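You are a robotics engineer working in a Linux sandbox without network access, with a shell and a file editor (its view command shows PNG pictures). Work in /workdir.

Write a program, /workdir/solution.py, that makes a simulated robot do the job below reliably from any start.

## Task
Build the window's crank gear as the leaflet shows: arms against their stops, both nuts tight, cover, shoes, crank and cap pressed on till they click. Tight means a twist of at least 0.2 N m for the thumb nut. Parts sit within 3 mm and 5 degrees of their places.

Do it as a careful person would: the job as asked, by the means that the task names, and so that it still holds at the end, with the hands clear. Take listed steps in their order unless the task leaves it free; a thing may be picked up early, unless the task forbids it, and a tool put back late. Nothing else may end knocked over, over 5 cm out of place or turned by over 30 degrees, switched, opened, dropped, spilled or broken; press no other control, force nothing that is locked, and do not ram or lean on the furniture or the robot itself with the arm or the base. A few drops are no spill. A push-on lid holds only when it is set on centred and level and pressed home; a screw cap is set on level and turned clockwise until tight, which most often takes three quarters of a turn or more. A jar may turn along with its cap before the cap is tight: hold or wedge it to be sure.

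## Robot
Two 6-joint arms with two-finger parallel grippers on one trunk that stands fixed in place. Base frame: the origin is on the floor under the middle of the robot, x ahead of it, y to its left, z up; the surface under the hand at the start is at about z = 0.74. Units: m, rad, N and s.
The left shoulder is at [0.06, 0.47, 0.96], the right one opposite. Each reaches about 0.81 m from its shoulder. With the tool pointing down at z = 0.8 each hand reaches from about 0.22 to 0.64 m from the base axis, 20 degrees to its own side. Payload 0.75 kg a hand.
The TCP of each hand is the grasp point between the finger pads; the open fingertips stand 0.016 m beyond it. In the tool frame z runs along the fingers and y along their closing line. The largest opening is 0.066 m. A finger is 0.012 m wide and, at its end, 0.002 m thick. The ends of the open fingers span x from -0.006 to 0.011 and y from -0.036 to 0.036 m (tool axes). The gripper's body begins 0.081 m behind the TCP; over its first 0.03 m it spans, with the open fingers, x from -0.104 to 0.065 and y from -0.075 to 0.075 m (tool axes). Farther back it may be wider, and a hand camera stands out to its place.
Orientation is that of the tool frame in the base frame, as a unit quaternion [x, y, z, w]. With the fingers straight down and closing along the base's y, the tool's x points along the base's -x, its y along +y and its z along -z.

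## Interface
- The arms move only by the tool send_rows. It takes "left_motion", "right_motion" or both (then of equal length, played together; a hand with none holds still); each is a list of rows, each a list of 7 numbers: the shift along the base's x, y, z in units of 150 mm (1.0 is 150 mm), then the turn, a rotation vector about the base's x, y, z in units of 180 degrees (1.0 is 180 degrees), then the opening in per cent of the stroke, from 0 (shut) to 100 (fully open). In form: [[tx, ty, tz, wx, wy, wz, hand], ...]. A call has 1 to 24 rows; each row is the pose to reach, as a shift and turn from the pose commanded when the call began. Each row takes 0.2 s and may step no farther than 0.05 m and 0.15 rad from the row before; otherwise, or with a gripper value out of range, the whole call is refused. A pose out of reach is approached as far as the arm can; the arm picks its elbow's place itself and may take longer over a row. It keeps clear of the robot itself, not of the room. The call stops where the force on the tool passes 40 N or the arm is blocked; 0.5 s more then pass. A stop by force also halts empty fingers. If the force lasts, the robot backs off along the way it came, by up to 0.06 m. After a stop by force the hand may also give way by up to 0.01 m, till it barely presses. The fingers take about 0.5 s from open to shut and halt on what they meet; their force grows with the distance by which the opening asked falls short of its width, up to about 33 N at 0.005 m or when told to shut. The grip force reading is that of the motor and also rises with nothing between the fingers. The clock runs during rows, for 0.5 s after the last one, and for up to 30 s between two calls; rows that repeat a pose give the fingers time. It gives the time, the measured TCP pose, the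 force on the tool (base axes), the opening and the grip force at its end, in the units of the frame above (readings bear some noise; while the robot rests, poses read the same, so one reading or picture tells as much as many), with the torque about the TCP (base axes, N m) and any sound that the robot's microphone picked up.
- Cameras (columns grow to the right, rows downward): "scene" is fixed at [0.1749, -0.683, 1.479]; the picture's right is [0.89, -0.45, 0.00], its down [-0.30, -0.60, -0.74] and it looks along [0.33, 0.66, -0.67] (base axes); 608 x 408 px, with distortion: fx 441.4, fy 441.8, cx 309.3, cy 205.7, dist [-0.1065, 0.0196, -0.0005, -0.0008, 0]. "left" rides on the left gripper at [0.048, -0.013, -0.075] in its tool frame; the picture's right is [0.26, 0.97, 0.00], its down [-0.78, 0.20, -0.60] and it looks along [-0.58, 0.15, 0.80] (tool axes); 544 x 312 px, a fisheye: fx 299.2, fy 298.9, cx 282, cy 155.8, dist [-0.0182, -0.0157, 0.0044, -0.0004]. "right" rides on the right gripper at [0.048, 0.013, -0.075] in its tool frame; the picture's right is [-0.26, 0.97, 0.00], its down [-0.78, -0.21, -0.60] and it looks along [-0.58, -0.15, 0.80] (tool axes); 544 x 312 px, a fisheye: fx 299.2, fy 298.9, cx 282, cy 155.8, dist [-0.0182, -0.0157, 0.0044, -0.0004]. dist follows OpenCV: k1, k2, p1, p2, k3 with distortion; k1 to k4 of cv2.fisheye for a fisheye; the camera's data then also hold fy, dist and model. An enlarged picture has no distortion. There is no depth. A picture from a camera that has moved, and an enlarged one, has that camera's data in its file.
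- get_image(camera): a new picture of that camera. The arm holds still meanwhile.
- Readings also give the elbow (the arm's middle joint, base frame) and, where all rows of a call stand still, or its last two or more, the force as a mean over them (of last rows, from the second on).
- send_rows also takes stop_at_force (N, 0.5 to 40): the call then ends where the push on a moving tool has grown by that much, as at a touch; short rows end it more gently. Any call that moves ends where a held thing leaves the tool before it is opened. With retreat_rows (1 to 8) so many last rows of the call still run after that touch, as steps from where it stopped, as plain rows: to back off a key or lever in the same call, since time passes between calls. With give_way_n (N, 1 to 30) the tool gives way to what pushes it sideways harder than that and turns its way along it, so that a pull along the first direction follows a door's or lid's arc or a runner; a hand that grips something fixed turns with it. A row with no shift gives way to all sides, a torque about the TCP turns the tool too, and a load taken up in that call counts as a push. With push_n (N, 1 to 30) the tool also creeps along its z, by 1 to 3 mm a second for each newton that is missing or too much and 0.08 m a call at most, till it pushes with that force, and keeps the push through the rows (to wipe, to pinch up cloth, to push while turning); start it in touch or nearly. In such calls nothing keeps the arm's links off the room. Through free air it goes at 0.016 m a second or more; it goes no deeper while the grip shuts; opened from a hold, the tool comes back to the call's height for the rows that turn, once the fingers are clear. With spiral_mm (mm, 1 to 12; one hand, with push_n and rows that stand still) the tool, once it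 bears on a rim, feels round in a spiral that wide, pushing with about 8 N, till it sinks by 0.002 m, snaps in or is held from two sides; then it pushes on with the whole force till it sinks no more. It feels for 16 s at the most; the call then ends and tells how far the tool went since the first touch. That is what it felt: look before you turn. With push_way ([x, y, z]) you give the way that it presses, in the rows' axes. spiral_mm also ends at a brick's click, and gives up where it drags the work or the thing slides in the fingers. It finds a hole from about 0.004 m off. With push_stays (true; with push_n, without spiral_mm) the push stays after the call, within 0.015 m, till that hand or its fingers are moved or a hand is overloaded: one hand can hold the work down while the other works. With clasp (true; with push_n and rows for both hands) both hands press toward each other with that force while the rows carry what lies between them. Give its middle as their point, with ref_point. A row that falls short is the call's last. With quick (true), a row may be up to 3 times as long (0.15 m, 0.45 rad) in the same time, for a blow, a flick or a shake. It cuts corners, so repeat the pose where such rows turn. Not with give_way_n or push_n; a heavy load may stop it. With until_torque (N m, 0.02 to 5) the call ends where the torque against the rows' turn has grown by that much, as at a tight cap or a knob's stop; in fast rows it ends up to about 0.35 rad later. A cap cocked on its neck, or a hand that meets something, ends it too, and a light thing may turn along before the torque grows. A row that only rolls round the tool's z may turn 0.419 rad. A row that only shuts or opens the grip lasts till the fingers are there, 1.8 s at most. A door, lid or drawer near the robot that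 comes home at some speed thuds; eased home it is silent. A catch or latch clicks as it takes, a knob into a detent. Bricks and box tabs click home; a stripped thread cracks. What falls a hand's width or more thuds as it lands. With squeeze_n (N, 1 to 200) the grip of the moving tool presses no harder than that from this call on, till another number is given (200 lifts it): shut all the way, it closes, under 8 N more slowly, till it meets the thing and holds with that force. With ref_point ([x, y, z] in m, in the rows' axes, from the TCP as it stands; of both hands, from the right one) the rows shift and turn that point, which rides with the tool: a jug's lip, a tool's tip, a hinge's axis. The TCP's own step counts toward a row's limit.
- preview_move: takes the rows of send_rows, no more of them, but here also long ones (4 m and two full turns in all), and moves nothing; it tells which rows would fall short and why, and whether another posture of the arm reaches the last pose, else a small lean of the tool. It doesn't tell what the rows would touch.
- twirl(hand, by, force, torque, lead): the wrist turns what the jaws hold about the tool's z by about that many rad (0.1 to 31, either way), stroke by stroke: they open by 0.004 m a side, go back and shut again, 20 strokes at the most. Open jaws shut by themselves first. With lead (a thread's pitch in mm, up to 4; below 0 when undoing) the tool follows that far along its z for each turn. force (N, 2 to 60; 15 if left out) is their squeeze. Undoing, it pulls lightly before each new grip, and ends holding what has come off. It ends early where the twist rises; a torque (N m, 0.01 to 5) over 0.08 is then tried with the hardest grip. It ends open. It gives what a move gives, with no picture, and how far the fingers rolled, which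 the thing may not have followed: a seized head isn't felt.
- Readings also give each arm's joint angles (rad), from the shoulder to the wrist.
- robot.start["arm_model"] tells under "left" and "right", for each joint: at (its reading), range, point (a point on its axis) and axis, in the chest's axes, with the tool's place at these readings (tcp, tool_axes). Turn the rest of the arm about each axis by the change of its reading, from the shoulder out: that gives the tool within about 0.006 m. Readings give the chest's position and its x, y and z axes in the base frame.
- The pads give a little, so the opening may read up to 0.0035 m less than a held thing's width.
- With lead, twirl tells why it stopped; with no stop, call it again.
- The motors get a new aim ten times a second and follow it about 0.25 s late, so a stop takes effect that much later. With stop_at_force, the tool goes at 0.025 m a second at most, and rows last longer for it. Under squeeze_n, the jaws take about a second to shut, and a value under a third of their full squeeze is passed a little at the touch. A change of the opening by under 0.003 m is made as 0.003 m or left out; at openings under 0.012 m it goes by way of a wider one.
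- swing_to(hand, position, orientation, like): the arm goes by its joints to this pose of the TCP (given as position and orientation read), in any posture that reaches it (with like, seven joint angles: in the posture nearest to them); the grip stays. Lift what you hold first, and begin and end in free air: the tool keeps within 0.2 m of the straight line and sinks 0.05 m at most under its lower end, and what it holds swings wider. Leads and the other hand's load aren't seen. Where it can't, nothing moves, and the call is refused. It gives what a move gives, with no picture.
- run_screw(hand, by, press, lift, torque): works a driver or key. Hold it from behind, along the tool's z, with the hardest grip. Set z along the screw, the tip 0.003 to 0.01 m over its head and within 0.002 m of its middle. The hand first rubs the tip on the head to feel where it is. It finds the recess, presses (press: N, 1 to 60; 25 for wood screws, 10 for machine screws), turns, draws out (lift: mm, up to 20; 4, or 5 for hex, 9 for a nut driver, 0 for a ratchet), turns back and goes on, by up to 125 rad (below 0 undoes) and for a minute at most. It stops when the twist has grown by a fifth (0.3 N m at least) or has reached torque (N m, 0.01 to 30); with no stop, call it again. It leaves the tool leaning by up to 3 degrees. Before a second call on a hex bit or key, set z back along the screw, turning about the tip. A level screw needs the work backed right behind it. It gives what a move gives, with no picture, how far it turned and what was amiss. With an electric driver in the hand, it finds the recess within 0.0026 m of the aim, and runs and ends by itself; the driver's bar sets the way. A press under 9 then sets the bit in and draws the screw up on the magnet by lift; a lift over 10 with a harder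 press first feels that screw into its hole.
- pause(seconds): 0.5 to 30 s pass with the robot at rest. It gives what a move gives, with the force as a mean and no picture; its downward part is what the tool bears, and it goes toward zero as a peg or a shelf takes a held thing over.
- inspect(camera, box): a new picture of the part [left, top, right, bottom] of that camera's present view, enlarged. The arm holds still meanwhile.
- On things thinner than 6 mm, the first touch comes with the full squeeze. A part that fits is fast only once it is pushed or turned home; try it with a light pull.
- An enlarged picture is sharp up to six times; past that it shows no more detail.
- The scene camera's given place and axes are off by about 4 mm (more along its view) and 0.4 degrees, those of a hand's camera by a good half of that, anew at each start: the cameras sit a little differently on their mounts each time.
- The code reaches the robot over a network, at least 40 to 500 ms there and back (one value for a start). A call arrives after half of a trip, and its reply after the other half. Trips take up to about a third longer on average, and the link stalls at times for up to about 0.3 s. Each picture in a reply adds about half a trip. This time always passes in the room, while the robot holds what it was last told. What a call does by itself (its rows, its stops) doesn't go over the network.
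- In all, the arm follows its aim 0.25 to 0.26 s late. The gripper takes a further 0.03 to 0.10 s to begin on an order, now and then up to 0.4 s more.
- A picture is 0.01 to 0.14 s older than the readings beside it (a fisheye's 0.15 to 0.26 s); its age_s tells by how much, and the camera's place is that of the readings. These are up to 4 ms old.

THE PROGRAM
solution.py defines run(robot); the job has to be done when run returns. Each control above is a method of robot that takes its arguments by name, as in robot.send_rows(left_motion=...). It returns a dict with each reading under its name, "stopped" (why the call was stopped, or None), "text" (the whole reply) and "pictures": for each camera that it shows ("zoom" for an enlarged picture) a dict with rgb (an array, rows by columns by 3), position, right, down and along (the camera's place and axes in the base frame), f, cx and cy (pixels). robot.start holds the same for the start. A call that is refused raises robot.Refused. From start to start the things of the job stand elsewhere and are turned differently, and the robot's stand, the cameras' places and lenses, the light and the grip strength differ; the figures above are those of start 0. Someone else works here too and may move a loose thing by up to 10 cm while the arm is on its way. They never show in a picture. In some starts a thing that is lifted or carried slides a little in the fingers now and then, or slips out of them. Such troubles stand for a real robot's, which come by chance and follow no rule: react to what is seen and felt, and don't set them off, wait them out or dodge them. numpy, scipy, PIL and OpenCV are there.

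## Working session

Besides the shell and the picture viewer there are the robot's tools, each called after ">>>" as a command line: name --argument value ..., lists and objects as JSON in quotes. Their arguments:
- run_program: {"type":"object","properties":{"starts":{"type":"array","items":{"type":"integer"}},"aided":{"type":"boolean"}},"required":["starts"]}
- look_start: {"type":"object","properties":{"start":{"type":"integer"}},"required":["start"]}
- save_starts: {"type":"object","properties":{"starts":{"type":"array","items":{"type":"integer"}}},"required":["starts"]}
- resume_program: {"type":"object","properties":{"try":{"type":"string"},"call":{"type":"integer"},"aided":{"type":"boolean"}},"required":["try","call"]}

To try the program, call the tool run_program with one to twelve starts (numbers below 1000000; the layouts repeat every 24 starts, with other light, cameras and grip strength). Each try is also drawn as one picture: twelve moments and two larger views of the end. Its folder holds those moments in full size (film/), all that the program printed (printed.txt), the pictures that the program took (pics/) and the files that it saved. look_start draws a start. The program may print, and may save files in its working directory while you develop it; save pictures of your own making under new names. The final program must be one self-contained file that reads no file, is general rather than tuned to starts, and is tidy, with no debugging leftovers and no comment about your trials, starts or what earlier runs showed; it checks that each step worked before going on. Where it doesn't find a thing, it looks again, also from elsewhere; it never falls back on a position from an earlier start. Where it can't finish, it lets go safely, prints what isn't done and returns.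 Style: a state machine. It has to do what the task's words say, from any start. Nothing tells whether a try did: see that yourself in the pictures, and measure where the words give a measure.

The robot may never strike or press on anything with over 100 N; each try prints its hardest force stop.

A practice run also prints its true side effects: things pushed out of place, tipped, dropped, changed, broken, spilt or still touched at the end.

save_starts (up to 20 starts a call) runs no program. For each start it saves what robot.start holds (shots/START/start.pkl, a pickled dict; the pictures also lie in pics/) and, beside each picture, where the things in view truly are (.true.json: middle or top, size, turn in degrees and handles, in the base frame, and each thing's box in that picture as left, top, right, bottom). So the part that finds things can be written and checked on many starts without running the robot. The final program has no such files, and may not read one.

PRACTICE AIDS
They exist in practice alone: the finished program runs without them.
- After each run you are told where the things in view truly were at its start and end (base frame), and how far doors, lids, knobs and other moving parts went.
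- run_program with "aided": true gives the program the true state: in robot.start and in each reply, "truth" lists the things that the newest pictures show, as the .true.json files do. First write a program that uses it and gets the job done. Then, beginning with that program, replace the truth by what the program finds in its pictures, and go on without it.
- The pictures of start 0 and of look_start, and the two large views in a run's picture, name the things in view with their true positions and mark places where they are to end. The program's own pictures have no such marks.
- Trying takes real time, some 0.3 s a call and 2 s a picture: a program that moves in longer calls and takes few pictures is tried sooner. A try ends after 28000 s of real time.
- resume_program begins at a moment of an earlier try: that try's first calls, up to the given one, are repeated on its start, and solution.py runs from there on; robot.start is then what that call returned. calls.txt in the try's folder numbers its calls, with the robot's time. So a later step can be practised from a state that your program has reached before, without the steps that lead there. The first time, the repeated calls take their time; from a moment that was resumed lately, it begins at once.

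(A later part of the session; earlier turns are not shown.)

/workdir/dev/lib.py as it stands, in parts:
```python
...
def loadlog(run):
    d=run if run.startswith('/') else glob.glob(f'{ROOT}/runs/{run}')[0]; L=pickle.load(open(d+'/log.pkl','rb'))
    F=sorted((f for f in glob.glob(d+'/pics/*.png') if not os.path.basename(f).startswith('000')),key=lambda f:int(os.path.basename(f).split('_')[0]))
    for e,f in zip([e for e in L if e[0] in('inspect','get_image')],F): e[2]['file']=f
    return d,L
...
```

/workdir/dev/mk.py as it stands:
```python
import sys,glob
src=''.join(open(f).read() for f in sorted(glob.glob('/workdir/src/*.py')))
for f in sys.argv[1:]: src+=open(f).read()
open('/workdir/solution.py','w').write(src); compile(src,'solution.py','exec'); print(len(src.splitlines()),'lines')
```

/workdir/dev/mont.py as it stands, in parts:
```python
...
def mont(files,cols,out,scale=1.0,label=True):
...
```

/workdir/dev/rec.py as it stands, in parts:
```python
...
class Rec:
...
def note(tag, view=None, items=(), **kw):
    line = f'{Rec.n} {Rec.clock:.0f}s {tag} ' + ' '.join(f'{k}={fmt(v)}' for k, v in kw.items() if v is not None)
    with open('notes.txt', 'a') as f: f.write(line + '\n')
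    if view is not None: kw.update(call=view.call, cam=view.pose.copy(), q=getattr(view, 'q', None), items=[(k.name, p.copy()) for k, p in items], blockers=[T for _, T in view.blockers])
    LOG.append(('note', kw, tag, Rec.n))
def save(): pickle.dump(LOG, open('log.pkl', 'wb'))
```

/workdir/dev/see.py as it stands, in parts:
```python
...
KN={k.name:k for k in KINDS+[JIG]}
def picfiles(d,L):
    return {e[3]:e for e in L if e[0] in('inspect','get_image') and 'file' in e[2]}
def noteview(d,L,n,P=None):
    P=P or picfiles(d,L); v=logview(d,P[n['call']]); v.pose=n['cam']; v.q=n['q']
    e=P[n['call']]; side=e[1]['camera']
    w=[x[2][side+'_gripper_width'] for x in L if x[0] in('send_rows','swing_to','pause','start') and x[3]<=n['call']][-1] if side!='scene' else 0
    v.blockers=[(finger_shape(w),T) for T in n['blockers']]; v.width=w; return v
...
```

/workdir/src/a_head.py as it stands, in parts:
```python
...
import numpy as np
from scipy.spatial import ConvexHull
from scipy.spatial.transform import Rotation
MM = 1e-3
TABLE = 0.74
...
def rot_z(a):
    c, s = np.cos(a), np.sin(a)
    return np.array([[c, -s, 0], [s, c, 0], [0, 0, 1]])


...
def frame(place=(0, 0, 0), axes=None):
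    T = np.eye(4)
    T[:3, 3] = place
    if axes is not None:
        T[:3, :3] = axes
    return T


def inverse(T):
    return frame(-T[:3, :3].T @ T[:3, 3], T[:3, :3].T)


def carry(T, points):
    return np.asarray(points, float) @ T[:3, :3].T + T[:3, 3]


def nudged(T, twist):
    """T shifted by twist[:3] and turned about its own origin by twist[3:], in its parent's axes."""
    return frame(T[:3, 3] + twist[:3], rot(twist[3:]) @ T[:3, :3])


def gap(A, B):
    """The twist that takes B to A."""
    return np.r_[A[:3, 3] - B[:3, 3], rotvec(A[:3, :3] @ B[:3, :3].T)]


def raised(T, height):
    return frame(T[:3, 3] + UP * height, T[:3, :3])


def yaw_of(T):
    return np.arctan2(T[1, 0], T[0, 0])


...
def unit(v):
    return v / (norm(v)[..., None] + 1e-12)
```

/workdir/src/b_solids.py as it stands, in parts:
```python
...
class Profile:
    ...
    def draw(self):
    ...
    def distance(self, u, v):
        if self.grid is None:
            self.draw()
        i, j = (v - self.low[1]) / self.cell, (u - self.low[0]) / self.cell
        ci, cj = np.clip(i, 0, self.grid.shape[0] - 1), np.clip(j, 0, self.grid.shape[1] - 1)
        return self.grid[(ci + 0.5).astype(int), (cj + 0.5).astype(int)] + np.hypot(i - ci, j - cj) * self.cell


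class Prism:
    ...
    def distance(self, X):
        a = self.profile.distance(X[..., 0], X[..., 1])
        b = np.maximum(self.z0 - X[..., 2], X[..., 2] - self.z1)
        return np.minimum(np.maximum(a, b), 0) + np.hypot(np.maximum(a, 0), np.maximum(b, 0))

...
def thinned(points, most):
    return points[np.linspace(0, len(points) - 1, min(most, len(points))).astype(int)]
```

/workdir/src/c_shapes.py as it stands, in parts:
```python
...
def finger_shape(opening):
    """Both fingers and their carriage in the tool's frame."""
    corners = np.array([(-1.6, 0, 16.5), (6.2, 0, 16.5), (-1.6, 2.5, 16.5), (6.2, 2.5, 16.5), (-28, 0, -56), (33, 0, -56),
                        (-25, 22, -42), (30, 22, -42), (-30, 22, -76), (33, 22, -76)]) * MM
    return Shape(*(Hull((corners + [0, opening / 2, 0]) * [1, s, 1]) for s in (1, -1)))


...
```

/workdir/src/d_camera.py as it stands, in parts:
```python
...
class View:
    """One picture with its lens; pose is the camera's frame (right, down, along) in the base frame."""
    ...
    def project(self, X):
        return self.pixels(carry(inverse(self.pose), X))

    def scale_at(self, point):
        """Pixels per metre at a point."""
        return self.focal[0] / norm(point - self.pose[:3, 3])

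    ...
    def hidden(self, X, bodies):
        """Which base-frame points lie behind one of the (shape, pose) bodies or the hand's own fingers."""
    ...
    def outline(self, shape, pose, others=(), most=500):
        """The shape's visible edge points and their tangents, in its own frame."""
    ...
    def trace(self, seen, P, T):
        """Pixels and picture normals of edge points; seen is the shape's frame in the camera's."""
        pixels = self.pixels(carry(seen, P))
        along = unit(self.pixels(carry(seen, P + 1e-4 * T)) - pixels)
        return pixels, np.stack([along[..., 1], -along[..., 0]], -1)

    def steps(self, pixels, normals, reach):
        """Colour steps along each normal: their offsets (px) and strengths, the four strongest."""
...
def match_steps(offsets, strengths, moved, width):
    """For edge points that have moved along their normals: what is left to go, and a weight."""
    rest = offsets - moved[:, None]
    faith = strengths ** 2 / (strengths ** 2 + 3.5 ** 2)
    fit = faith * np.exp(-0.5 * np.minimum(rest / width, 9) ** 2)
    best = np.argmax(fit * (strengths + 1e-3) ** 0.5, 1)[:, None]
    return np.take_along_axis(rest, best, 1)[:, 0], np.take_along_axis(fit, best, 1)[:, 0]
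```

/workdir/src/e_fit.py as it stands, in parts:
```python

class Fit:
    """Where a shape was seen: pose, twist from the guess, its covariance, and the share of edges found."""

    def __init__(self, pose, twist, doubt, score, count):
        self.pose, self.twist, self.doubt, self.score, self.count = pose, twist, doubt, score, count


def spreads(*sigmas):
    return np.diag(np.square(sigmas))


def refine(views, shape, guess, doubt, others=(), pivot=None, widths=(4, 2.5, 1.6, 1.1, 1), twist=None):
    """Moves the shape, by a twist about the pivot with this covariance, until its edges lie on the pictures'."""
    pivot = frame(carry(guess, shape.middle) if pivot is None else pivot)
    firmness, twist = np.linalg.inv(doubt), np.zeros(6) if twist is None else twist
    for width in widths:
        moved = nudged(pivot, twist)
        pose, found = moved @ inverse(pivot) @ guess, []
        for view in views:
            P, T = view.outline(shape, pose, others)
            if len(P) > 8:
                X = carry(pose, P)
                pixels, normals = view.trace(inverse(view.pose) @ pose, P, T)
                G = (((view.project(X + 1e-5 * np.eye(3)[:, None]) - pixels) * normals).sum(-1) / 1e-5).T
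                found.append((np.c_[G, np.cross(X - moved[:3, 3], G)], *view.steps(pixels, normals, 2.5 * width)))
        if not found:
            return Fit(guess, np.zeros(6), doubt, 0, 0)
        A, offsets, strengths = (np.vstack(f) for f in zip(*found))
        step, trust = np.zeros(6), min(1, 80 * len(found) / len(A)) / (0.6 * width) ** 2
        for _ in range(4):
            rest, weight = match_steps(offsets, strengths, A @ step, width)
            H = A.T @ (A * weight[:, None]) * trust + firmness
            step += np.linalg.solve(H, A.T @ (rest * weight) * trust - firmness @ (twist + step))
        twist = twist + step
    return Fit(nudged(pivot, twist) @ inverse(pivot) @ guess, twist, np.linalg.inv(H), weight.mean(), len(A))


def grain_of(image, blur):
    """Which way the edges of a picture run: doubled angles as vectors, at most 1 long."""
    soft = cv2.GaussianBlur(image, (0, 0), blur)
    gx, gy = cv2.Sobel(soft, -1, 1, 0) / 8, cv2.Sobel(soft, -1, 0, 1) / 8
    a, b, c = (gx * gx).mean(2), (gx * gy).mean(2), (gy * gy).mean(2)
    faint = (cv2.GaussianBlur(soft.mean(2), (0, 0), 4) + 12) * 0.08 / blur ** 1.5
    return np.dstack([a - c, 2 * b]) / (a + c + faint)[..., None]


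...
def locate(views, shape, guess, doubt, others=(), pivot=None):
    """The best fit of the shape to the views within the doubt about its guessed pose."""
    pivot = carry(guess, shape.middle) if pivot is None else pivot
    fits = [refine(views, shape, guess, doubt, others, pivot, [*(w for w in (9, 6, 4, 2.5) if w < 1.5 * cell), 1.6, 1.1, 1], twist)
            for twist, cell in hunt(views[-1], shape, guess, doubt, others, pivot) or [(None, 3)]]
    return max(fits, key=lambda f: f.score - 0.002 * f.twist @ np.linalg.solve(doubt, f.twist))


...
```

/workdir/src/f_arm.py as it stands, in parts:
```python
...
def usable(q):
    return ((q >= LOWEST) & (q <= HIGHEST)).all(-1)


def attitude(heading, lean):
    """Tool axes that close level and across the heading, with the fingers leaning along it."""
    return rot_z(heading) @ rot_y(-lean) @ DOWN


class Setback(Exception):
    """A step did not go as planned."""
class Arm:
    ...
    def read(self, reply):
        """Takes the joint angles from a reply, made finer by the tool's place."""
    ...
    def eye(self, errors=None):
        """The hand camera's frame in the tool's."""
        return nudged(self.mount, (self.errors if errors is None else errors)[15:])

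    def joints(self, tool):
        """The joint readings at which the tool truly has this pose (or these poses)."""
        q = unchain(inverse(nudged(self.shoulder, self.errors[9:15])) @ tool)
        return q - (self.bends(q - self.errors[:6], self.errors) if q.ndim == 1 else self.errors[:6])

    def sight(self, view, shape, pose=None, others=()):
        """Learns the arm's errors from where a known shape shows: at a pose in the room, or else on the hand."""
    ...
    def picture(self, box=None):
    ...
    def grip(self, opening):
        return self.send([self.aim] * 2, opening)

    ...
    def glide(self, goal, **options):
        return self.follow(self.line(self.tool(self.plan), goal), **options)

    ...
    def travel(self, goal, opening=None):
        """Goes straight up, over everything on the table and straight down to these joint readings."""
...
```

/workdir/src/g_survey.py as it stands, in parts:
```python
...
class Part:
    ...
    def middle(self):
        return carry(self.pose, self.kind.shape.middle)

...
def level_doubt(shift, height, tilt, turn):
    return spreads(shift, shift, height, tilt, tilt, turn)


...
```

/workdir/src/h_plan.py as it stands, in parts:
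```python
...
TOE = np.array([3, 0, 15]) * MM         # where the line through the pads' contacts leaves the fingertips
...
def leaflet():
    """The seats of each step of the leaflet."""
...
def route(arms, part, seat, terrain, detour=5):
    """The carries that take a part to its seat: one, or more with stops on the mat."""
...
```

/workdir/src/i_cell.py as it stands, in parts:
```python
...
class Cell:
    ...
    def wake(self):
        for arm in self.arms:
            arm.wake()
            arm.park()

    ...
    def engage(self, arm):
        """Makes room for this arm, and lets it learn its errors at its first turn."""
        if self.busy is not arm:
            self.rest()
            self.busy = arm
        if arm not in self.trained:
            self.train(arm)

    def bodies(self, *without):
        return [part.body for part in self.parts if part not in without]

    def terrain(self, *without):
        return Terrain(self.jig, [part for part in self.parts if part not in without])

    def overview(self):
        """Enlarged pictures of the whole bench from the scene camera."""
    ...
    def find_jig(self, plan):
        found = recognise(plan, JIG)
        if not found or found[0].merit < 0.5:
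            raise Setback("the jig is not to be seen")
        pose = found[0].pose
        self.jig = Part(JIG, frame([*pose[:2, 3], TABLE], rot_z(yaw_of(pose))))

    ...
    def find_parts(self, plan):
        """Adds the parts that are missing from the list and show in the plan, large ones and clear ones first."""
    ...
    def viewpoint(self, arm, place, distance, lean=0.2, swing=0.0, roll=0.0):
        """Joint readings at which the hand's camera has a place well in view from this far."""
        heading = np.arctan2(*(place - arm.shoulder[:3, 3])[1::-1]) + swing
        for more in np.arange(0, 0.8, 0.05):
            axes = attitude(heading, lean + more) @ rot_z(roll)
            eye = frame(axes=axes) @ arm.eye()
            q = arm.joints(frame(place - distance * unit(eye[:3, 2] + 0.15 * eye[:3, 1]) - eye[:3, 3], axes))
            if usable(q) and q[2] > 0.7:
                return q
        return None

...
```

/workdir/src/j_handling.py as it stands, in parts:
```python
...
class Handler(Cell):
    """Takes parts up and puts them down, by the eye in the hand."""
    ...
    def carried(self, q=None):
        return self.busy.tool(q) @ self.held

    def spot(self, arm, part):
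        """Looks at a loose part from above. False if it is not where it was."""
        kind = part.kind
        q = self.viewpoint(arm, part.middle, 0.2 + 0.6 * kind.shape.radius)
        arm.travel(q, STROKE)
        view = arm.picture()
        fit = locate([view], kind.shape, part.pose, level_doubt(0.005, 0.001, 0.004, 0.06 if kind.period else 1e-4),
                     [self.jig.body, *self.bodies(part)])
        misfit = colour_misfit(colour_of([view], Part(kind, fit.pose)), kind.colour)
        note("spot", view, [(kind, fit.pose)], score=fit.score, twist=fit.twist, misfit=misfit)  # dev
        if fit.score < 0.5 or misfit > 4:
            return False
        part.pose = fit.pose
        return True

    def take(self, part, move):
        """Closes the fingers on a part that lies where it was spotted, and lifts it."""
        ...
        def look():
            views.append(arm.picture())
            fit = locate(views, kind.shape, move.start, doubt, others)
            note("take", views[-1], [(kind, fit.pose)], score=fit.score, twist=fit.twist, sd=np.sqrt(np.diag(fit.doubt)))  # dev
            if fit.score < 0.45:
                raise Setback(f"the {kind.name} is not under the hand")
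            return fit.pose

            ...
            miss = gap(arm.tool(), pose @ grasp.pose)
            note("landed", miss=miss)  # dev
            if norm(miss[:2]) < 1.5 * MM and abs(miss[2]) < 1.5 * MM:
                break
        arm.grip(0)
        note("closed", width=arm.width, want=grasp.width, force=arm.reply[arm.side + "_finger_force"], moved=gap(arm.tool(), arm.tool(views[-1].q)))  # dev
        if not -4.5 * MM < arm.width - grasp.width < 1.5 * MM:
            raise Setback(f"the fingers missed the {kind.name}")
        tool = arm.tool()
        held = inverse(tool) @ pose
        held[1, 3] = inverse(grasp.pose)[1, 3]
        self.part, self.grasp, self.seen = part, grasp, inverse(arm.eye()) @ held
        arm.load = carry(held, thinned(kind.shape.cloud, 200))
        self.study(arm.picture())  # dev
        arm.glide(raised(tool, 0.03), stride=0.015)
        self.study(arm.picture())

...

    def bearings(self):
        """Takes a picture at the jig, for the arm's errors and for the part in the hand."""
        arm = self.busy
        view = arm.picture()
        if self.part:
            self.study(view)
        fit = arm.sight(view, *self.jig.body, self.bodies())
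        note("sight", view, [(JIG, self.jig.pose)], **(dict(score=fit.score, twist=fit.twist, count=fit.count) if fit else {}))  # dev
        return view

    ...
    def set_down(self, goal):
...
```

View /tmp/m.png

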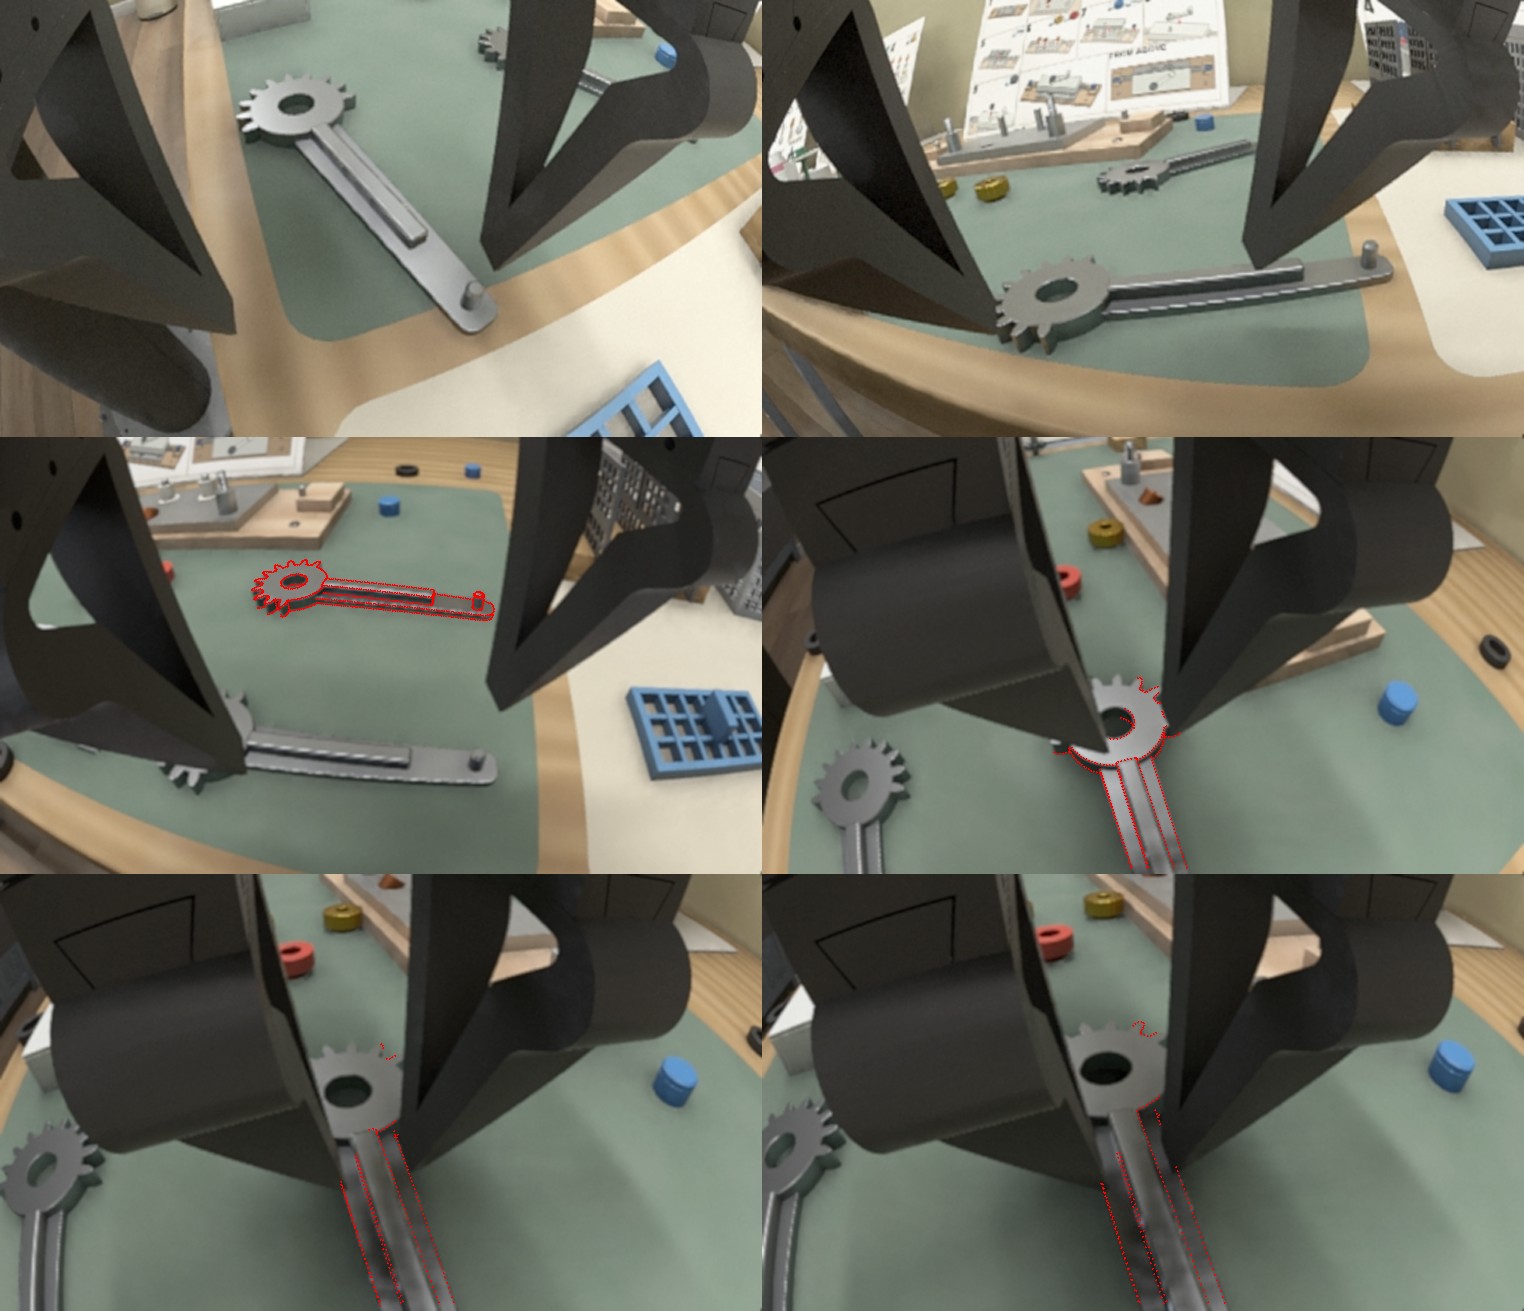

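```bash
cd /workdir/dev && python - <<'E'
def sub(f,a,b):
    s=open(f).read(); assert a in s,(f,a); open(f,'w').write(s.replace(a,b))
sub('../src/c_shapes.py',"""    corners = np.array([(-1.6, 0, 16.5), (6.2, 0, 16.5), (-1.6, 2.5, 16.5), (6.2, 2.5, 16.5), (-28, 0, -56), (33, 0, -56),
                        (-25, 22, -42), (30, 22, -42), (-30, 22, -76), (33, 22, -76)]) * MM""",
"""    corners = np.array([(-1.6, -0.4, 16.5), (6.2, -0.4, 16.5), (-1.6, 2.5, 16.5), (6.2, 2.5, 16.5), (-28, 6.8, -56),
                        (33, 6.8, -56), (-25, 22, -42), (30, 22, -42), (-30, 22, -76), (33, 22, -76)]) * MM""")
E
cat > a_tmp.py <<'E'
from see import *
ims=[]
for run,calls in (('015_start4',(30,156,165,53)),('015_start0',(124,122))):
  d,L=loadlog(run)
  for call in calls:
    n=[e for e in L if e[0]=='note' and e[1].get('call')==call][0][1]; v=noteview(d,L,n)
    H,W=v.rgb.shape[:2]; u=np.stack(np.meshgrid(np.arange(0,W,2),np.arange(0,H,2)),-1).reshape(-1,2).astype(float)
    xy=cv2.fisheye.undistortPoints(u[None],np.array([[v.focal[0],0,v.centre[0]],[0,v.focal[1],v.centre[1]],[0,0,1]]),np.array(v.dist[:4]))[0]
    X=carry(v.pose,unit(np.c_[xy,np.ones(len(xy))])*.2); m=v.hidden(X,()).reshape(len(range(0,H,2)),-1).astype(np.uint8)
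    im=draw(v,[],1.4,gamma=.55); cs,_=cv2.findContours(m,cv2.RETR_LIST,cv2.CHAIN_APPROX_NONE); cv2.drawContours(im,[(c*2.8).astype(int) for c in cs],-1,(0,0,255),1); ims.append(im)
mont(ims,2,'/tmp/m.png')
E
python a_tmp.py
```

```text
(no output)
```

View /tmp/m.png

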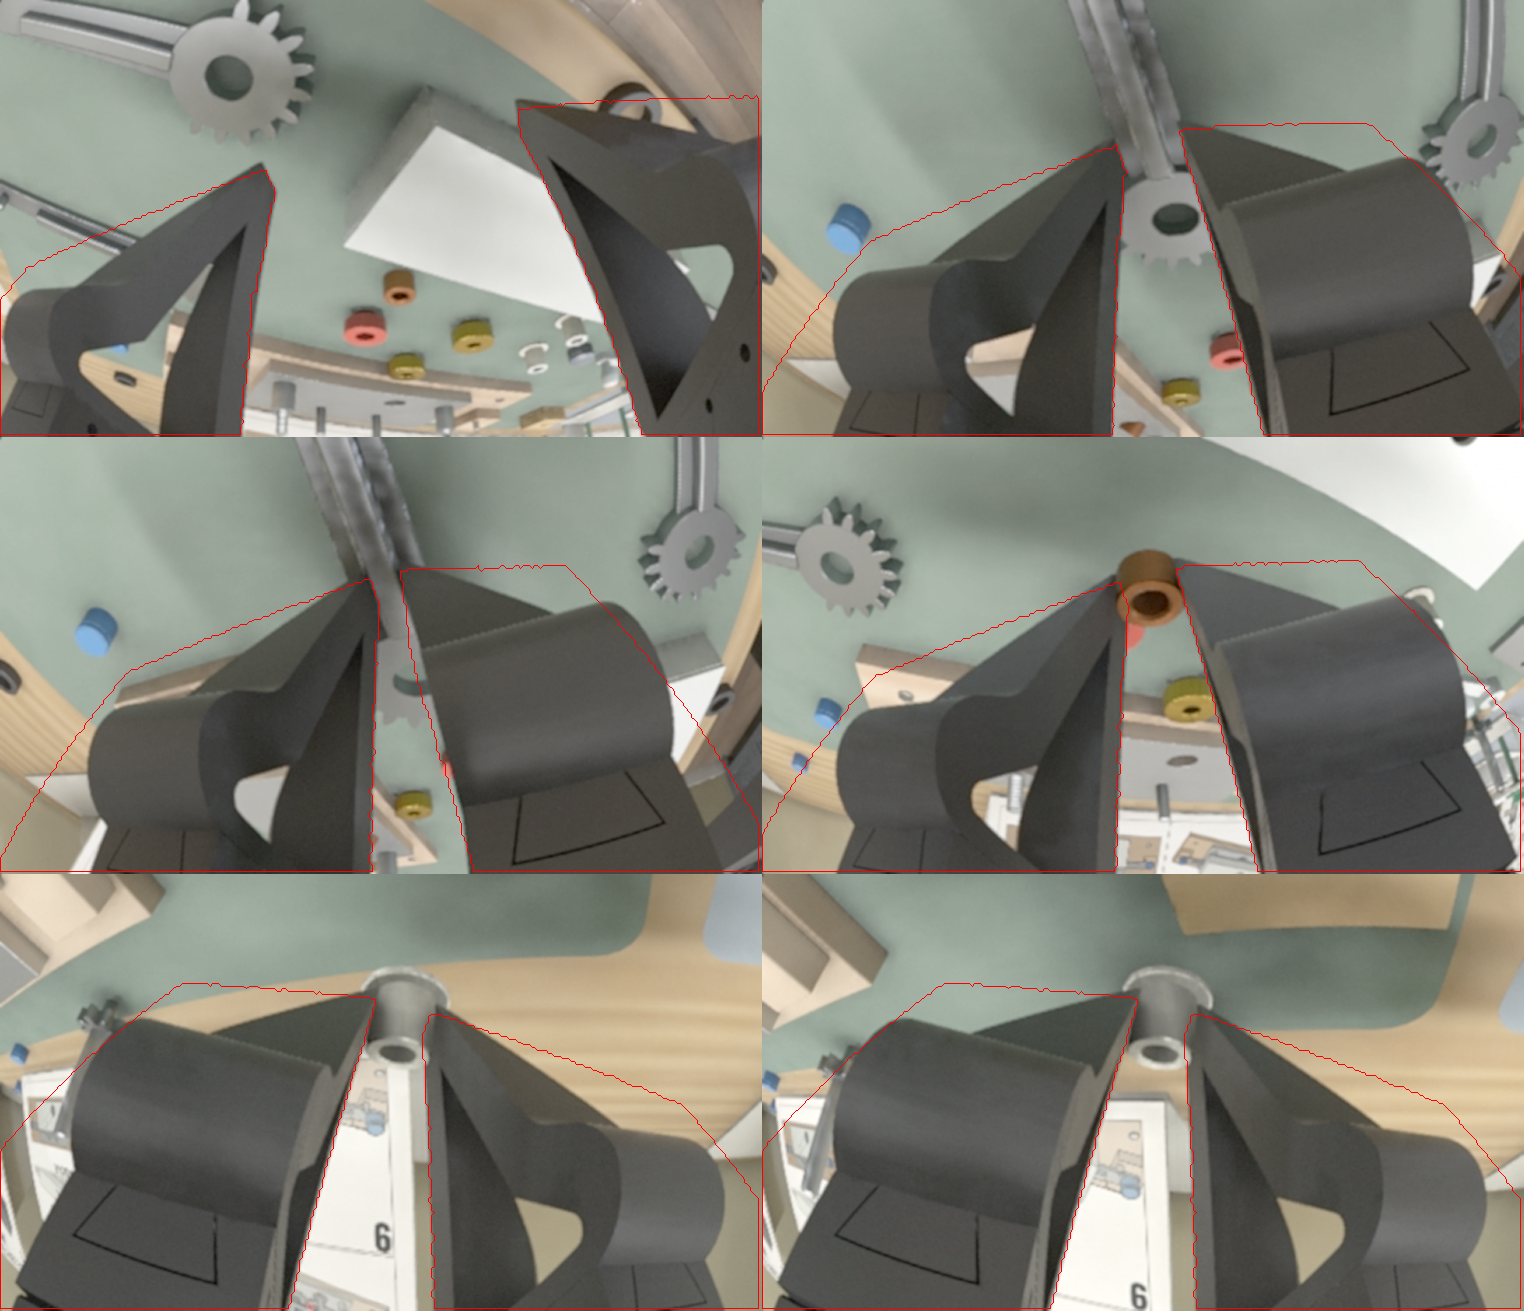

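```bash
cd /workdir/dev && python - <<'E'
s=open('../src/e_fit.py').read()
i=s.index("class Fit:"); j=s.index("def grain_of")
s=s[:i]+'''class Fit:
    """Where a shape was seen: pose, twist from the guess, its covariance, and the share of edges found."""

    def __init__(self, pose, twist, doubt, score, count):
        self.pose, self.twist, self.doubt, self.score, self.count = pose, twist[:6], doubt[:6, :6], score, count
        self.swell = twist[6]  # dev


def spreads(*sigmas):
    return np.diag(np.square(sigmas))


def refine(views, shape, guess, doubt, others=(), pivot=None, widths=(4, 2.5, 1.6, 1.1, 1), twist=np.zeros(6)):
    """Moves the shape, by a twist about the pivot with this covariance, until its edges lie on the pictures'.

    The shape may also swell a little, so that its apparent size says little about its distance."""
    pivot = frame(carry(guess, shape.middle) if pivot is None else pivot)
    firmness, twist = np.linalg.inv(block_diag(doubt, (0.3 * MM / shape.radius) ** 2)), np.r_[twist, 0]
    for width in widths:
        moved = nudged(pivot, twist[:6])
        pose, found = moved @ inverse(pivot) @ guess, []
        for view in views:
            P, T = view.outline(shape, pose, others)
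            if len(P) > 8:
                P = P + twist[6] * (P - shape.middle)
                X = carry(pose, P)
                pixels, normals = view.trace(inverse(view.pose) @ pose, P, T)
                G = (((view.project(X + 1e-5 * np.eye(3)[:, None]) - pixels) * normals).sum(-1) / 1e-5).T
                slopes = np.c_[G, np.cross(X - moved[:3, 3], G), (G * (X - carry(pose, shape.middle))).sum(1)]
                found.append((slopes, *view.steps(pixels, normals, 2.5 * width)))
        if not found:
            return Fit(guess, np.zeros(7), doubt, 0, 0)
        A, offsets, strengths = (np.vstack(f) for f in zip(*found))
        step, trust = np.zeros(7), min(1, 80 * len(found) / len(A)) / (0.6 * width) ** 2
        for _ in range(4):
            rest, weight = match_steps(offsets, strengths, A @ step, width)
            H = A.T @ (A * weight[:, None]) * trust + firmness
            step += np.linalg.solve(H, A.T @ (rest * weight) * trust - firmness @ (twist + step))
        twist = twist + step
    return Fit(nudged(pivot, twist[:6]) @ inverse(pivot) @ guess, twist, np.linalg.inv(H), weight.mean(), len(A))


'''+s[j:]
s=s.replace("or [(None, 3)]","or [(np.zeros(6), 3)]")
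open('../src/e_fit.py','w').write(s)
s=open('../src/a_head.py').read().replace("from scipy.spatial import ConvexHull","from scipy.linalg import block_diag\nfrom scipy.spatial import ConvexHull"); open('../src/a_head.py','w').write(s)
E
cat > a_tmp.py <<'E'
from see import *
np.set_printoptions(precision=1)
for run in sys.argv[1:]:
  d,L=loadlog(run); P=picfiles(d,L); V=[]; first=True
  for e in L:
    if e[0]!='note': continue
    n=e[1]
    if e[2]=='=====': V=[]; print('==',n['kind'],n['lean']); first=True
    if e[2]=='take':
        V.append(noteview(d,L,n,P)); k=KN[n['items'][0][0]]; g=n['items'][0][1]; eye=n['blockers'][0]
    if e[2]=='study':
        if first:
            g=frame(g[:3,3],rot_z(yaw_of(g))); f=locate(V,k.shape,g,level_doubt(.002,.0015,.006,.02 if k.period else 1e-4)); first=0
            print(' table: z %.1f score %.2f swell %.1f%%'%((f.pose[2,3]-TABLE)*1e3,f.score,f.swell*100),f.twist*1e3,np.sqrt(np.diag(f.doubt))*1e3); base=f.pose; cnt=0
            v=noteview(d,L,n,P); seen=inverse(v.pose)@base; old=None
        v=noteview(d,L,n,P); g=v.pose@seen; cnt+=1
        tool=v.pose@eye; piv=carry(tool,TOE); h=rot_z(np.arctan2(*tool[1::-1,2]))
        if cnt<6:
            f=locate([v],k.shape,g,spreads(*[.0005]*3,.015,.015,.02 if k.period else 1e-4),pivot=piv)
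            print('  ',e[3],'score %.2f swell %.1f%%'%(f.score,f.swell*100),'rad/tan/z',np.r_[f.twist[:3]@h,f.twist[3:]@h]*1e3,'y in tool %.1f'%((inverse(tool)@f.pose)[1,3]*1e3))
        old=n['items'][0][1]; delta=gap(g,old)[:3]
    if e[2]=='down' : last=n
    if e[2]=='study' and cnt>4: print('     end',e[3],'planned %.1f'%(last['planned']*1e3),'off by table pose rad/tan/z',(last['off'][:3]+delta)@h*1e3, 'by fit',(last['off'][:3]+gap(f.pose if cnt<6 else g,old)[:3])@h*1e3) if cnt<8 else 0
E
python a_tmp.py 015_start4 015_start0
```

```text
== bearing 17.000000000000007
 table: z 1.1 score 0.67 swell -2.6% [-1.  -0.5  1.4 -1.6 18.4 -0. ] [0.2 0.1 0.2 3.5 3.5 0.1]
   51 score 0.60 swell -2.6% rad/tan/z [-0.1 -0.8 -0.1 -4.2 17.4  0. ] y in tool -0.3
   53 score 0.71 swell -3.9% rad/tan/z [  0.1  -0.9   0.  -10.4   8.8   0. ] y in tool -0.4
   55 score 0.71 swell -4.3% rad/tan/z [  0.1  -0.9  -0.  -12.9  14.2   0. ] y in tool -0.4
   57 score 0.68 swell -3.9% rad/tan/z [  0.   -0.8  -0.  -10.3  16.5   0. ] y in tool -0.4
   64 score 0.66 swell -3.7% rad/tan/z [ 0.  -0.8 -0.   1.  17.2  0. ] y in tool -0.3
     end 64 planned 5.5 off by table pose rad/tan/z [-2.4  0.8 10.7] by fit [-2.4 -0.1 10.7]
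== bushing 17.000000000000007
 table: z -0.3 score 0.75 swell -1.4% [-0.6 -0.4  0.7 -0.1 -6.8  0. ] [0.1 0.1 0.2 2.8 3.2 0.1]
   86 score 0.71 swell -1.3% rad/tan/z [  0.2  -0.8   0.2 -16.5  -7.7   0. ] y in tool -0.6
   88 score 0.70 swell -2.0% rad/tan/z [  0.3  -0.8   0.2 -16.  -19.8   0. ] y in tool -0.7
   90 score 0.64 swell -3.3% rad/tan/z [ 0.3 -0.7  0.1  3.7 -6.4 -0. ] y in tool -0.4
   92 score 0.64 swell -2.5% rad/tan/z [  0.4  -0.8   0.2 -10.6 -24.2   0. ] y in tool -0.6
   104 score 0.61 swell -1.0% rad/tan/z [  0.3  -0.8   0.3 -12.  -43.6   0. ] y in tool -0.7
     end 104 planned 1.0 off by table pose rad/tan/z [-0.7  1.2  4. ] by fit [-0.1  0.3  4.2]
== bushing 24.000000000000004
 table: z -0.8 score 0.82 swell -1.2% [-0.5 -0.5  0.6  4.3 -5.  -0. ] [0.1 0.1 0.2 3.3 3.4 0.1]
   121 score 0.60 swell 0.6% rad/tan/z [ -0.6  -1.   -0.4  -1.4 -10.3   0. ] y in tool -0.5
   123 score 0.62 swell -1.3% rad/tan/z [-0.5 -1.2 -0.5 -8.3 -8.7  0. ] y in tool -0.8
   125 score 0.71 swell -1.7% rad/tan/z [-0.5 -1.1 -0.5 -5.8 -3.5  0. ] y in tool -0.7
   127 score 0.70 swell -1.2% rad/tan/z [-0.5 -1.2 -0.5 -6.  -8.7  0. ] y in tool -0.7
   139 score 0.60 swell -0.2% rad/tan/z [ -0.5  -0.9  -0.5  11.2 -19.5   0. ] y in tool -0.3
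     end 139 planned 1.0 off by table pose rad/tan/z [1.2 1.3 6.4] by fit [0.9 0.5 5.9]
     end 146 planned 1.0 off by table pose rad/tan/z [1.3 0.8 5.6] by fit [1.3 0.8 5.6]
== toothed arm 10.000000000000012
 table: z -0.4 score 0.61 swell 0.1% [-0.   0.2 -0.1 -0.9 -4.7  3.4] [0.1 0.2 0.3 3.3 4.  1.1]
   163 score 0.52 swell -0.2% rad/tan/z [ 0.4  0.1 -0.1 -4.4 -1.6 13.2] y in tool 0.0
   165 score 0.59 swell 0.3% rad/tan/z [-0.   0.1  0.5 -3.7  4.3  5.1] y in tool -0.2
   167 score 0.51 swell -0.2% rad/tan/z [  0.1   0.6  -0.5 -10.1  -9.2  16.6] y in tool 0.6
   169 score 0.48 swell -0.3% rad/tan/z [-0.1  0.7 -0.7  2.3 14.3 18. ] y in tool 0.8
   179 score 0.49 swell -0.2% rad/tan/z [  0.4   0.6  -0.2 -10.2 -18.7  14.3] y in tool 0.6
     end 179 planned -0.5 off by table pose rad/tan/z [ 0.5 -1.5  4.4] by fit [ 1.1 -0.4  4.9]
     end 186 planned -1.9 off by table pose rad/tan/z [ 1.2 -1.2  4.2] by fit [ 1.2 -1.2  4.2]
     end 193 planned -2.3 off by table pose rad/tan/z [ 0.1 -1.9  3.7] by fit [ 0.1 -1.9  3.7]
== bearing 40.00000000000001
 table: z 1.1 score 0.70 swell -0.3% [-0.1 -0.1  0.1 -1.3  8.8  0. ] [0.1 0.2 0.1 3.9 3.8 0.1]
   39 score 0.70 swell -0.1% rad/tan/z [-0.  -0.3  0.1 -8.9  3.1 -0. ] y in tool -0.3
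   41 score 0.75 swell -2.1% rad/tan/z [  0.1  -0.4   0.2 -13.3  -0.4   0. ] y in tool -0.4
   43 score 0.77 swell -1.8% rad/tan/z [  0.1  -0.4   0.1 -11.6   4.5  -0. ] y in tool -0.4
   45 score 0.78 swell -2.2% rad/tan/z [  0.1  -0.4   0.1 -10.8   6.1   0. ] y in tool -0.4
   52 score 0.73 swell -2.1% rad/tan/z [ 0.1 -0.3  0.1 -6.4  0.1 -0. ] y in tool -0.2
     end 52 planned 5.5 off by table pose rad/tan/z [ 0.6 -1.5  9.1] by fit [ 0.7 -1.9  9.2]
== bushing 24.000000000000004
 table: z -0.4 score 0.78 swell -2.0% [-0.7 -0.5  0.9  0.5 -1.7  0. ] [0.1 0.1 0.2 3.1 3.4 0.1]
   69 score 0.59 swell -1.7% rad/tan/z [  1.2  -0.9   1.4   8.6 -13.2   0. ] y in tool 0.2
   71 score 0.70 swell -3.4% rad/tan/z [  1.4  -1.1   1.5  -3.7 -19.6   0. ] y in tool -0.1
   73 score 0.70 swell -3.6% rad/tan/z [  1.5  -1.    1.4   1.3 -39.1   0. ] y in tool -0.1
   75 score 0.68 swell -4.5% rad/tan/z [  1.6  -1.1   1.3  -0.6 -24.6   0. ] y in tool -0.2
   87 score 0.69 swell -3.9% rad/tan/z [  1.5  -1.    1.3  -0.2 -18.3   0. ] y in tool -0.1
     end 87 planned 1.0 off by table pose rad/tan/z [-3.3  0.6  5.6] by fit [-1.6 -0.4  6.9]
     end 94 planned 1.0 off by table pose rad/tan/z [-3.4  0.9  4.9] by fit [-3.4  0.9  4.9]
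== bushing 29.999999999999993
 table: z -0.3 score 0.75 swell -1.3% [-0.7  0.3  0.5 -3.1 -6.6 -0. ] [0.2 0.1 0.1 2.9 3.8 0.1]
   122 score 0.62 swell -0.2% rad/tan/z [-0.1  0.7 -0.1 -3.3  7.3 -0. ] y in tool 0.1
   124 score 0.66 swell -4.0% rad/tan/z [ 0.3  0.8  0.  -0.4  4.6 -0. ] y in tool 0.2
   126 score 0.69 swell -2.8% rad/tan/z [ 0.2  0.9  0.   7.7  8.7 -0. ] y in tool 0.3
   128 score 0.64 swell -2.6% rad/tan/z [ 0.1  0.8 -0.  -2.1 10.6 -0. ] y in tool 0.2
   137 score 0.63 swell -3.5% rad/tan/z [ 0.2  0.8  0.   7.3 -3.4 -0. ] y in tool 0.3
     end 137 planned 10.5 off by table pose rad/tan/z [-1.4 -1.  17.1] by fit [-1.1 -0.1 17.1]
     end 143 planned 12.7 off by table pose rad/tan/z [-0.9 -1.3 19.8] by fit [-0.9 -1.3 19.8]
     end 149 planned 14.9 off by table pose rad/tan/z [-1.3 -0.9 22.9] by fit [-1.3 -0.9 22.9]
```

```bash
cd /workdir && python - <<'E'
s=open('src/j_handling.py').read()
i=s.index("        tool = arm.tool()\n        held"); j=s.index("    def bearings")
s=s[:i]+'''        tool, view = arm.tool(), arm.picture()
        pose = nudged(pose, np.r_[tool[:3, 1] * (inverse(grasp.pose) - inverse(tool) @ pose)[1, 3], 0, 0, 0])
        self.part, self.grasp, self.seen = part, grasp, inverse(view.pose) @ pose
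        arm.load = carry(self.held, thinned(kind.shape.cloud, 200))
        self.study(view)  # dev
        arm.glide(raised(tool, 0.03), stride=0.015)
        self.study(arm.picture(), fresh=True)

    def study(self, view, fresh=False):
        """Finds how the part sits in the fingers: just after the grasp, or anew if it has slid."""
        kind, guess = self.part.kind, view.pose @ self.seen
        doubt = spreads(*[0.0005] * 3, 0.012, 0.012, 0.015 if kind.period else 1e-4)
        pivot = carry(self.busy.tool(view.q), TOE)
        fit = locate([view], kind.shape, guess, doubt if fresh else doubt / 50, pivot=pivot)
        slid = locate([view], kind.shape, guess, 25 * doubt, pivot=pivot)
        note("study", view, [(kind, fit.pose)], score=fit.score, twist=fit.twist, swell=fit.swell, loose=slid.twist, lscore=slid.score, width=self.busy.width)  # dev
        if slid.score > fit.score + 0.12:
            self.seen = inverse(view.pose) @ slid.pose
        elif fresh:
            self.seen = inverse(view.pose) @ fit.pose
        self.part.pose = view.pose @ self.seen

'''+s[j:]
s=s.replace('''        view = arm.picture()
        if self.part:
            self.study(view)
        fit = arm.sight(view, *self.jig.body, self.bodies())''','''        view = arm.picture()
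        if self.part:
            self.part.pose = view.pose @ self.seen
        fit = arm.sight(view, *self.jig.body, self.bodies())
        if self.part:
            self.study(view)''')
s=s.replace("score=fit.score, twist=fit.twist, sd=np.sqrt(np.diag(fit.doubt)))","score=fit.score, twist=fit.twist, swell=fit.swell)")
open('src/j_handling.py','w').write(s)
s=open('src/i_cell.py').read()
s=s.replace('''        for more in np.arange(0, 0.8, 0.05):
            axes = attitude(heading, lean + more) @ rot_z(roll)''','''        for more in sorted(np.arange(-0.6, 0.9, 0.05), key=abs):
            axes = attitude(heading, lean + more) @ rot_z(roll)''')
s=s.replace("if usable(q) and q[2] > 0.7:","if usable(q) and 0.7 < q[2] < 2.45:")
open('src/i_cell.py','w').write(s)
E
cat > /tmp/run.py <<'E'

def zoomed(c,tag,part,pose):
    a=c.busy; v=View(c.robot.start['pictures'][a.side]); v.pose=a.tool()@a.eye(); m=carry(pose,part.kind.shape.middle)
    if part.kind.shape.radius>.045: z=a.picture()
    else:
        u=v.project(m); r=min(150,max(45,1.1*(part.kind.shape.radius+.002)*v.scale_at(m))); u=np.clip(u,r,v.size-r); z=a.picture([int(x) for x in(*(u-r),*(u+r))])
    note(tag,z,[(part.kind,pose)])
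def run(robot):
    robot=Rec(robot)
    try:
        c=Handler(robot); c.wake(); plan=c.overview(); c.find_jig(plan); c.find_parts(plan); note('jig',pose=c.jig.pose[:3,3],n=len(c.parts))
        seats={s.kind:s for st in leaflet() for s in st[::-1]}
        todo=[(route(c.arms,p,seats[p.kind],c.terrain(p))[0][0].arm.side,i,p) for i,p in enumerate(c.parts) if p is min((q for q in c.parts if q.kind is p.kind),key=lambda q:q.middle[0])]
        for _,_,part in sorted(todo):
          try:
            seat=seats[part.kind]
            moves,price=route(c.arms,part,seat,c.terrain(part)); c.engage(moves[0].arm)
            if not c.spot(c.busy,part): raise Setback('lost')
            moves,price=route(c.arms,part,seat,c.terrain(part)); m=moves[0]; c.engage(m.arm); a=m.arm
            note('=====',kind=seat.kind.name,moves=[(x.arm.side,round(float(x.price),1)) for x in moves],lean=float(np.degrees(np.arccos(-m.grasp.pose[2,2]))))
            if m.price>100: continue
            c.take(part,m); zoomed(c,'hand',part,c.carried())
            a.travel(a.joints(raised(a.tool(),.09))); c.study(a.picture()); zoomed(c,'hand',part,c.carried())
            c.set_down(m.start); zoomed(c,'after',part,part.pose)
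          except Setback as e:
            note('EXC',t=str(e)); c.busy.grip(.066); c.part=None
        c.rest()
    except Exception: note('EXC',t=traceback.format_exc()); print(traceback.format_exc()[-400:])
    finally: save()
E
python dev/mk.py dev/rec.py /tmp/run.py
```

```text
1508 lines
```

>>> run_program --starts '[0,4]'

```text
start 0: the program ran to its end; ended at 802 s after 501 calls; force stops 0; side effects: none; picture: runs/016_start0/film.png
truly, at the start (base frame, m): pivot bushing middle [0.626, 0.18, 0.749], turned 168.0 degrees; toothed window arm middle [0.328, -0.254, 0.746], turned -95.0 degrees; spacer ring middle [0.632, -0.302, 0.744], turned -59.0 degrees; pivot bushing middle [0.451, -0.109, 0.749], turned 104.0 degrees; toothed window arm middle [0.455, -0.262, 0.746], turned -77.0 degrees; spacer ring middle [0.406, -0.116, 0.744], turned -100.0 degrees; bronze foot bearing middle [0.423, 0.126, 0.746], turned 40.0 degrees; pinion spindle middle [0.632, 0.024, 0.776], turned -155.0 degrees; gear top plate middle [0.316, 0.164, 0.748], turned -114.0 degrees; spindle collar middle [0.417, 0.205, 0.747], turned -23.0 degrees; track shoe middle [0.644, -0.164, 0.746], turned -63.0 degrees; thumb nut middle [0.434, 0.022, 0.747], turned 13.0 degrees; track shoe middle [0.704, -0.32, 0.746], turned 6.0 degrees; thumb nut middle [0.475, -0.021, 0.747], turned 173.0 degrees; gear cover middle [0.323, -0.061, 0.752], turned -86.0 degrees; spare window crank middle [0.471, 0.209, 0.755], turned -103.0 degrees
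truly, at the end (base frame, m): pivot bushing middle [0.626, 0.18, 0.749], turned 168.0 degrees; toothed window arm middle [0.326, -0.258, 0.746], turned -92.0 degrees; spacer ring middle [0.632, -0.302, 0.744], turned -59.0 degrees; pivot bushing middle [0.442, -0.114, 0.749], turned 102.0 degrees; toothed window arm middle [0.455, -0.262, 0.746], turned -77.0 degrees; spacer ring middle [0.401, -0.126, 0.744], turned -100.0 degrees; bronze foot bearing middle [0.423, 0.125, 0.746], turned 40.0 degrees; pinion spindle middle [0.635, 0.023, 0.776], turned -155.0 degrees; gear top plate middle [0.315, 0.156, 0.748], turned -114.0 degrees; spindle collar middle [0.422, 0.203, 0.747], turned -21.0 degrees; track shoe middle [0.64, -0.166, 0.746], turned -62.0 degrees; thumb nut middle [0.432, 0.021, 0.747], turned 10.0 degrees; track shoe middle [0.704, -0.32, 0.746], turned 6.0 degrees; thumb nut middle [0.475, -0.021, 0.747], turned 173.0 degrees; gear cover middle [0.325, -0.063, 0.752], turned -86.0 degrees; spare window crank middle [0.53, 0.221, 0.755], turned -104.0 degrees

start 4: the program ran to its end; ended at 549 s after 364 calls; force stops 0; side effects: none; picture: runs/016_start4/film.png
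truly, at the start (base frame, m): pivot bushing middle [0.388, -0.007, 0.749], turned -136.0 degrees; toothed window arm middle [0.323, -0.287, 0.746], turned -86.0 degrees; spacer ring middle [0.678, -0.279, 0.744], turned 118.0 degrees; pivot bushing middle [0.433, 0.002, 0.749], turned 16.0 degrees; toothed window arm middle [0.436, -0.286, 0.746], turned -93.0 degrees; spacer ring middle [0.266, -0.114, 0.744], turned -93.0 degrees; bronze foot bearing middle [0.394, -0.137, 0.746], turned 120.0 degrees; pinion spindle middle [0.458, 0.195, 0.776], turned 43.0 degrees; gear top plate middle [0.36, 0.177, 0.748], turned -90.0 degrees; spindle collar middle [0.436, -0.134, 0.747], turned -57.0 degrees; track shoe middle [0.564, -0.278, 0.746], turned -117.0 degrees; thumb nut middle [0.421, -0.069, 0.747], turned 4.0 degrees; track shoe middle [0.686, -0.35, 0.746], turned -63.0 degrees; thumb nut middle [0.478, -0.081, 0.747], turned -46.0 degrees; gear cover middle [0.328, -0.099, 0.752], turned -90.0 degrees; spare window crank middle [0.422, 0.118, 0.755], turned -86.0 degrees
truly, at the end (base frame, m): pivot bushing middle [0.362, 0.047, 0.749], turned -136.0 degrees; toothed window arm middle [0.319, -0.291, 0.746], turned -86.0 degrees; spacer ring middle [0.678, -0.279, 0.744], turned 118.0 degrees; pivot bushing middle [0.433, 0.002, 0.749], turned 16.0 degrees; toothed window arm middle [0.436, -0.286, 0.746], turned -93.0 degrees; spacer ring middle [0.266, -0.114, 0.744], turned -93.0 degrees; bronze foot bearing middle [0.418, -0.134, 0.746], turned 134.0 degrees; pinion spindle middle [0.458, 0.195, 0.776], turned 43.0 degrees; gear top plate middle [0.358, 0.173, 0.748], turned -90.0 degrees; spindle collar middle [0.446, -0.132, 0.747], turned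 -54.0 degrees; track shoe middle [0.562, -0.279, 0.746], turned -117.0 degrees; thumb nut middle [0.422, -0.069, 0.747], turned 2.0 degrees; track shoe middle [0.686, -0.35, 0.746], turned -63.0 degrees; thumb nut middle [0.478, -0.081, 0.747], turned -46.0 degrees; gear cover middle [0.378, -0.097, 0.752], turned -89.0 degrees; spare window crank middle [0.421, 0.116, 0.755], turned -80.0 degrees
```

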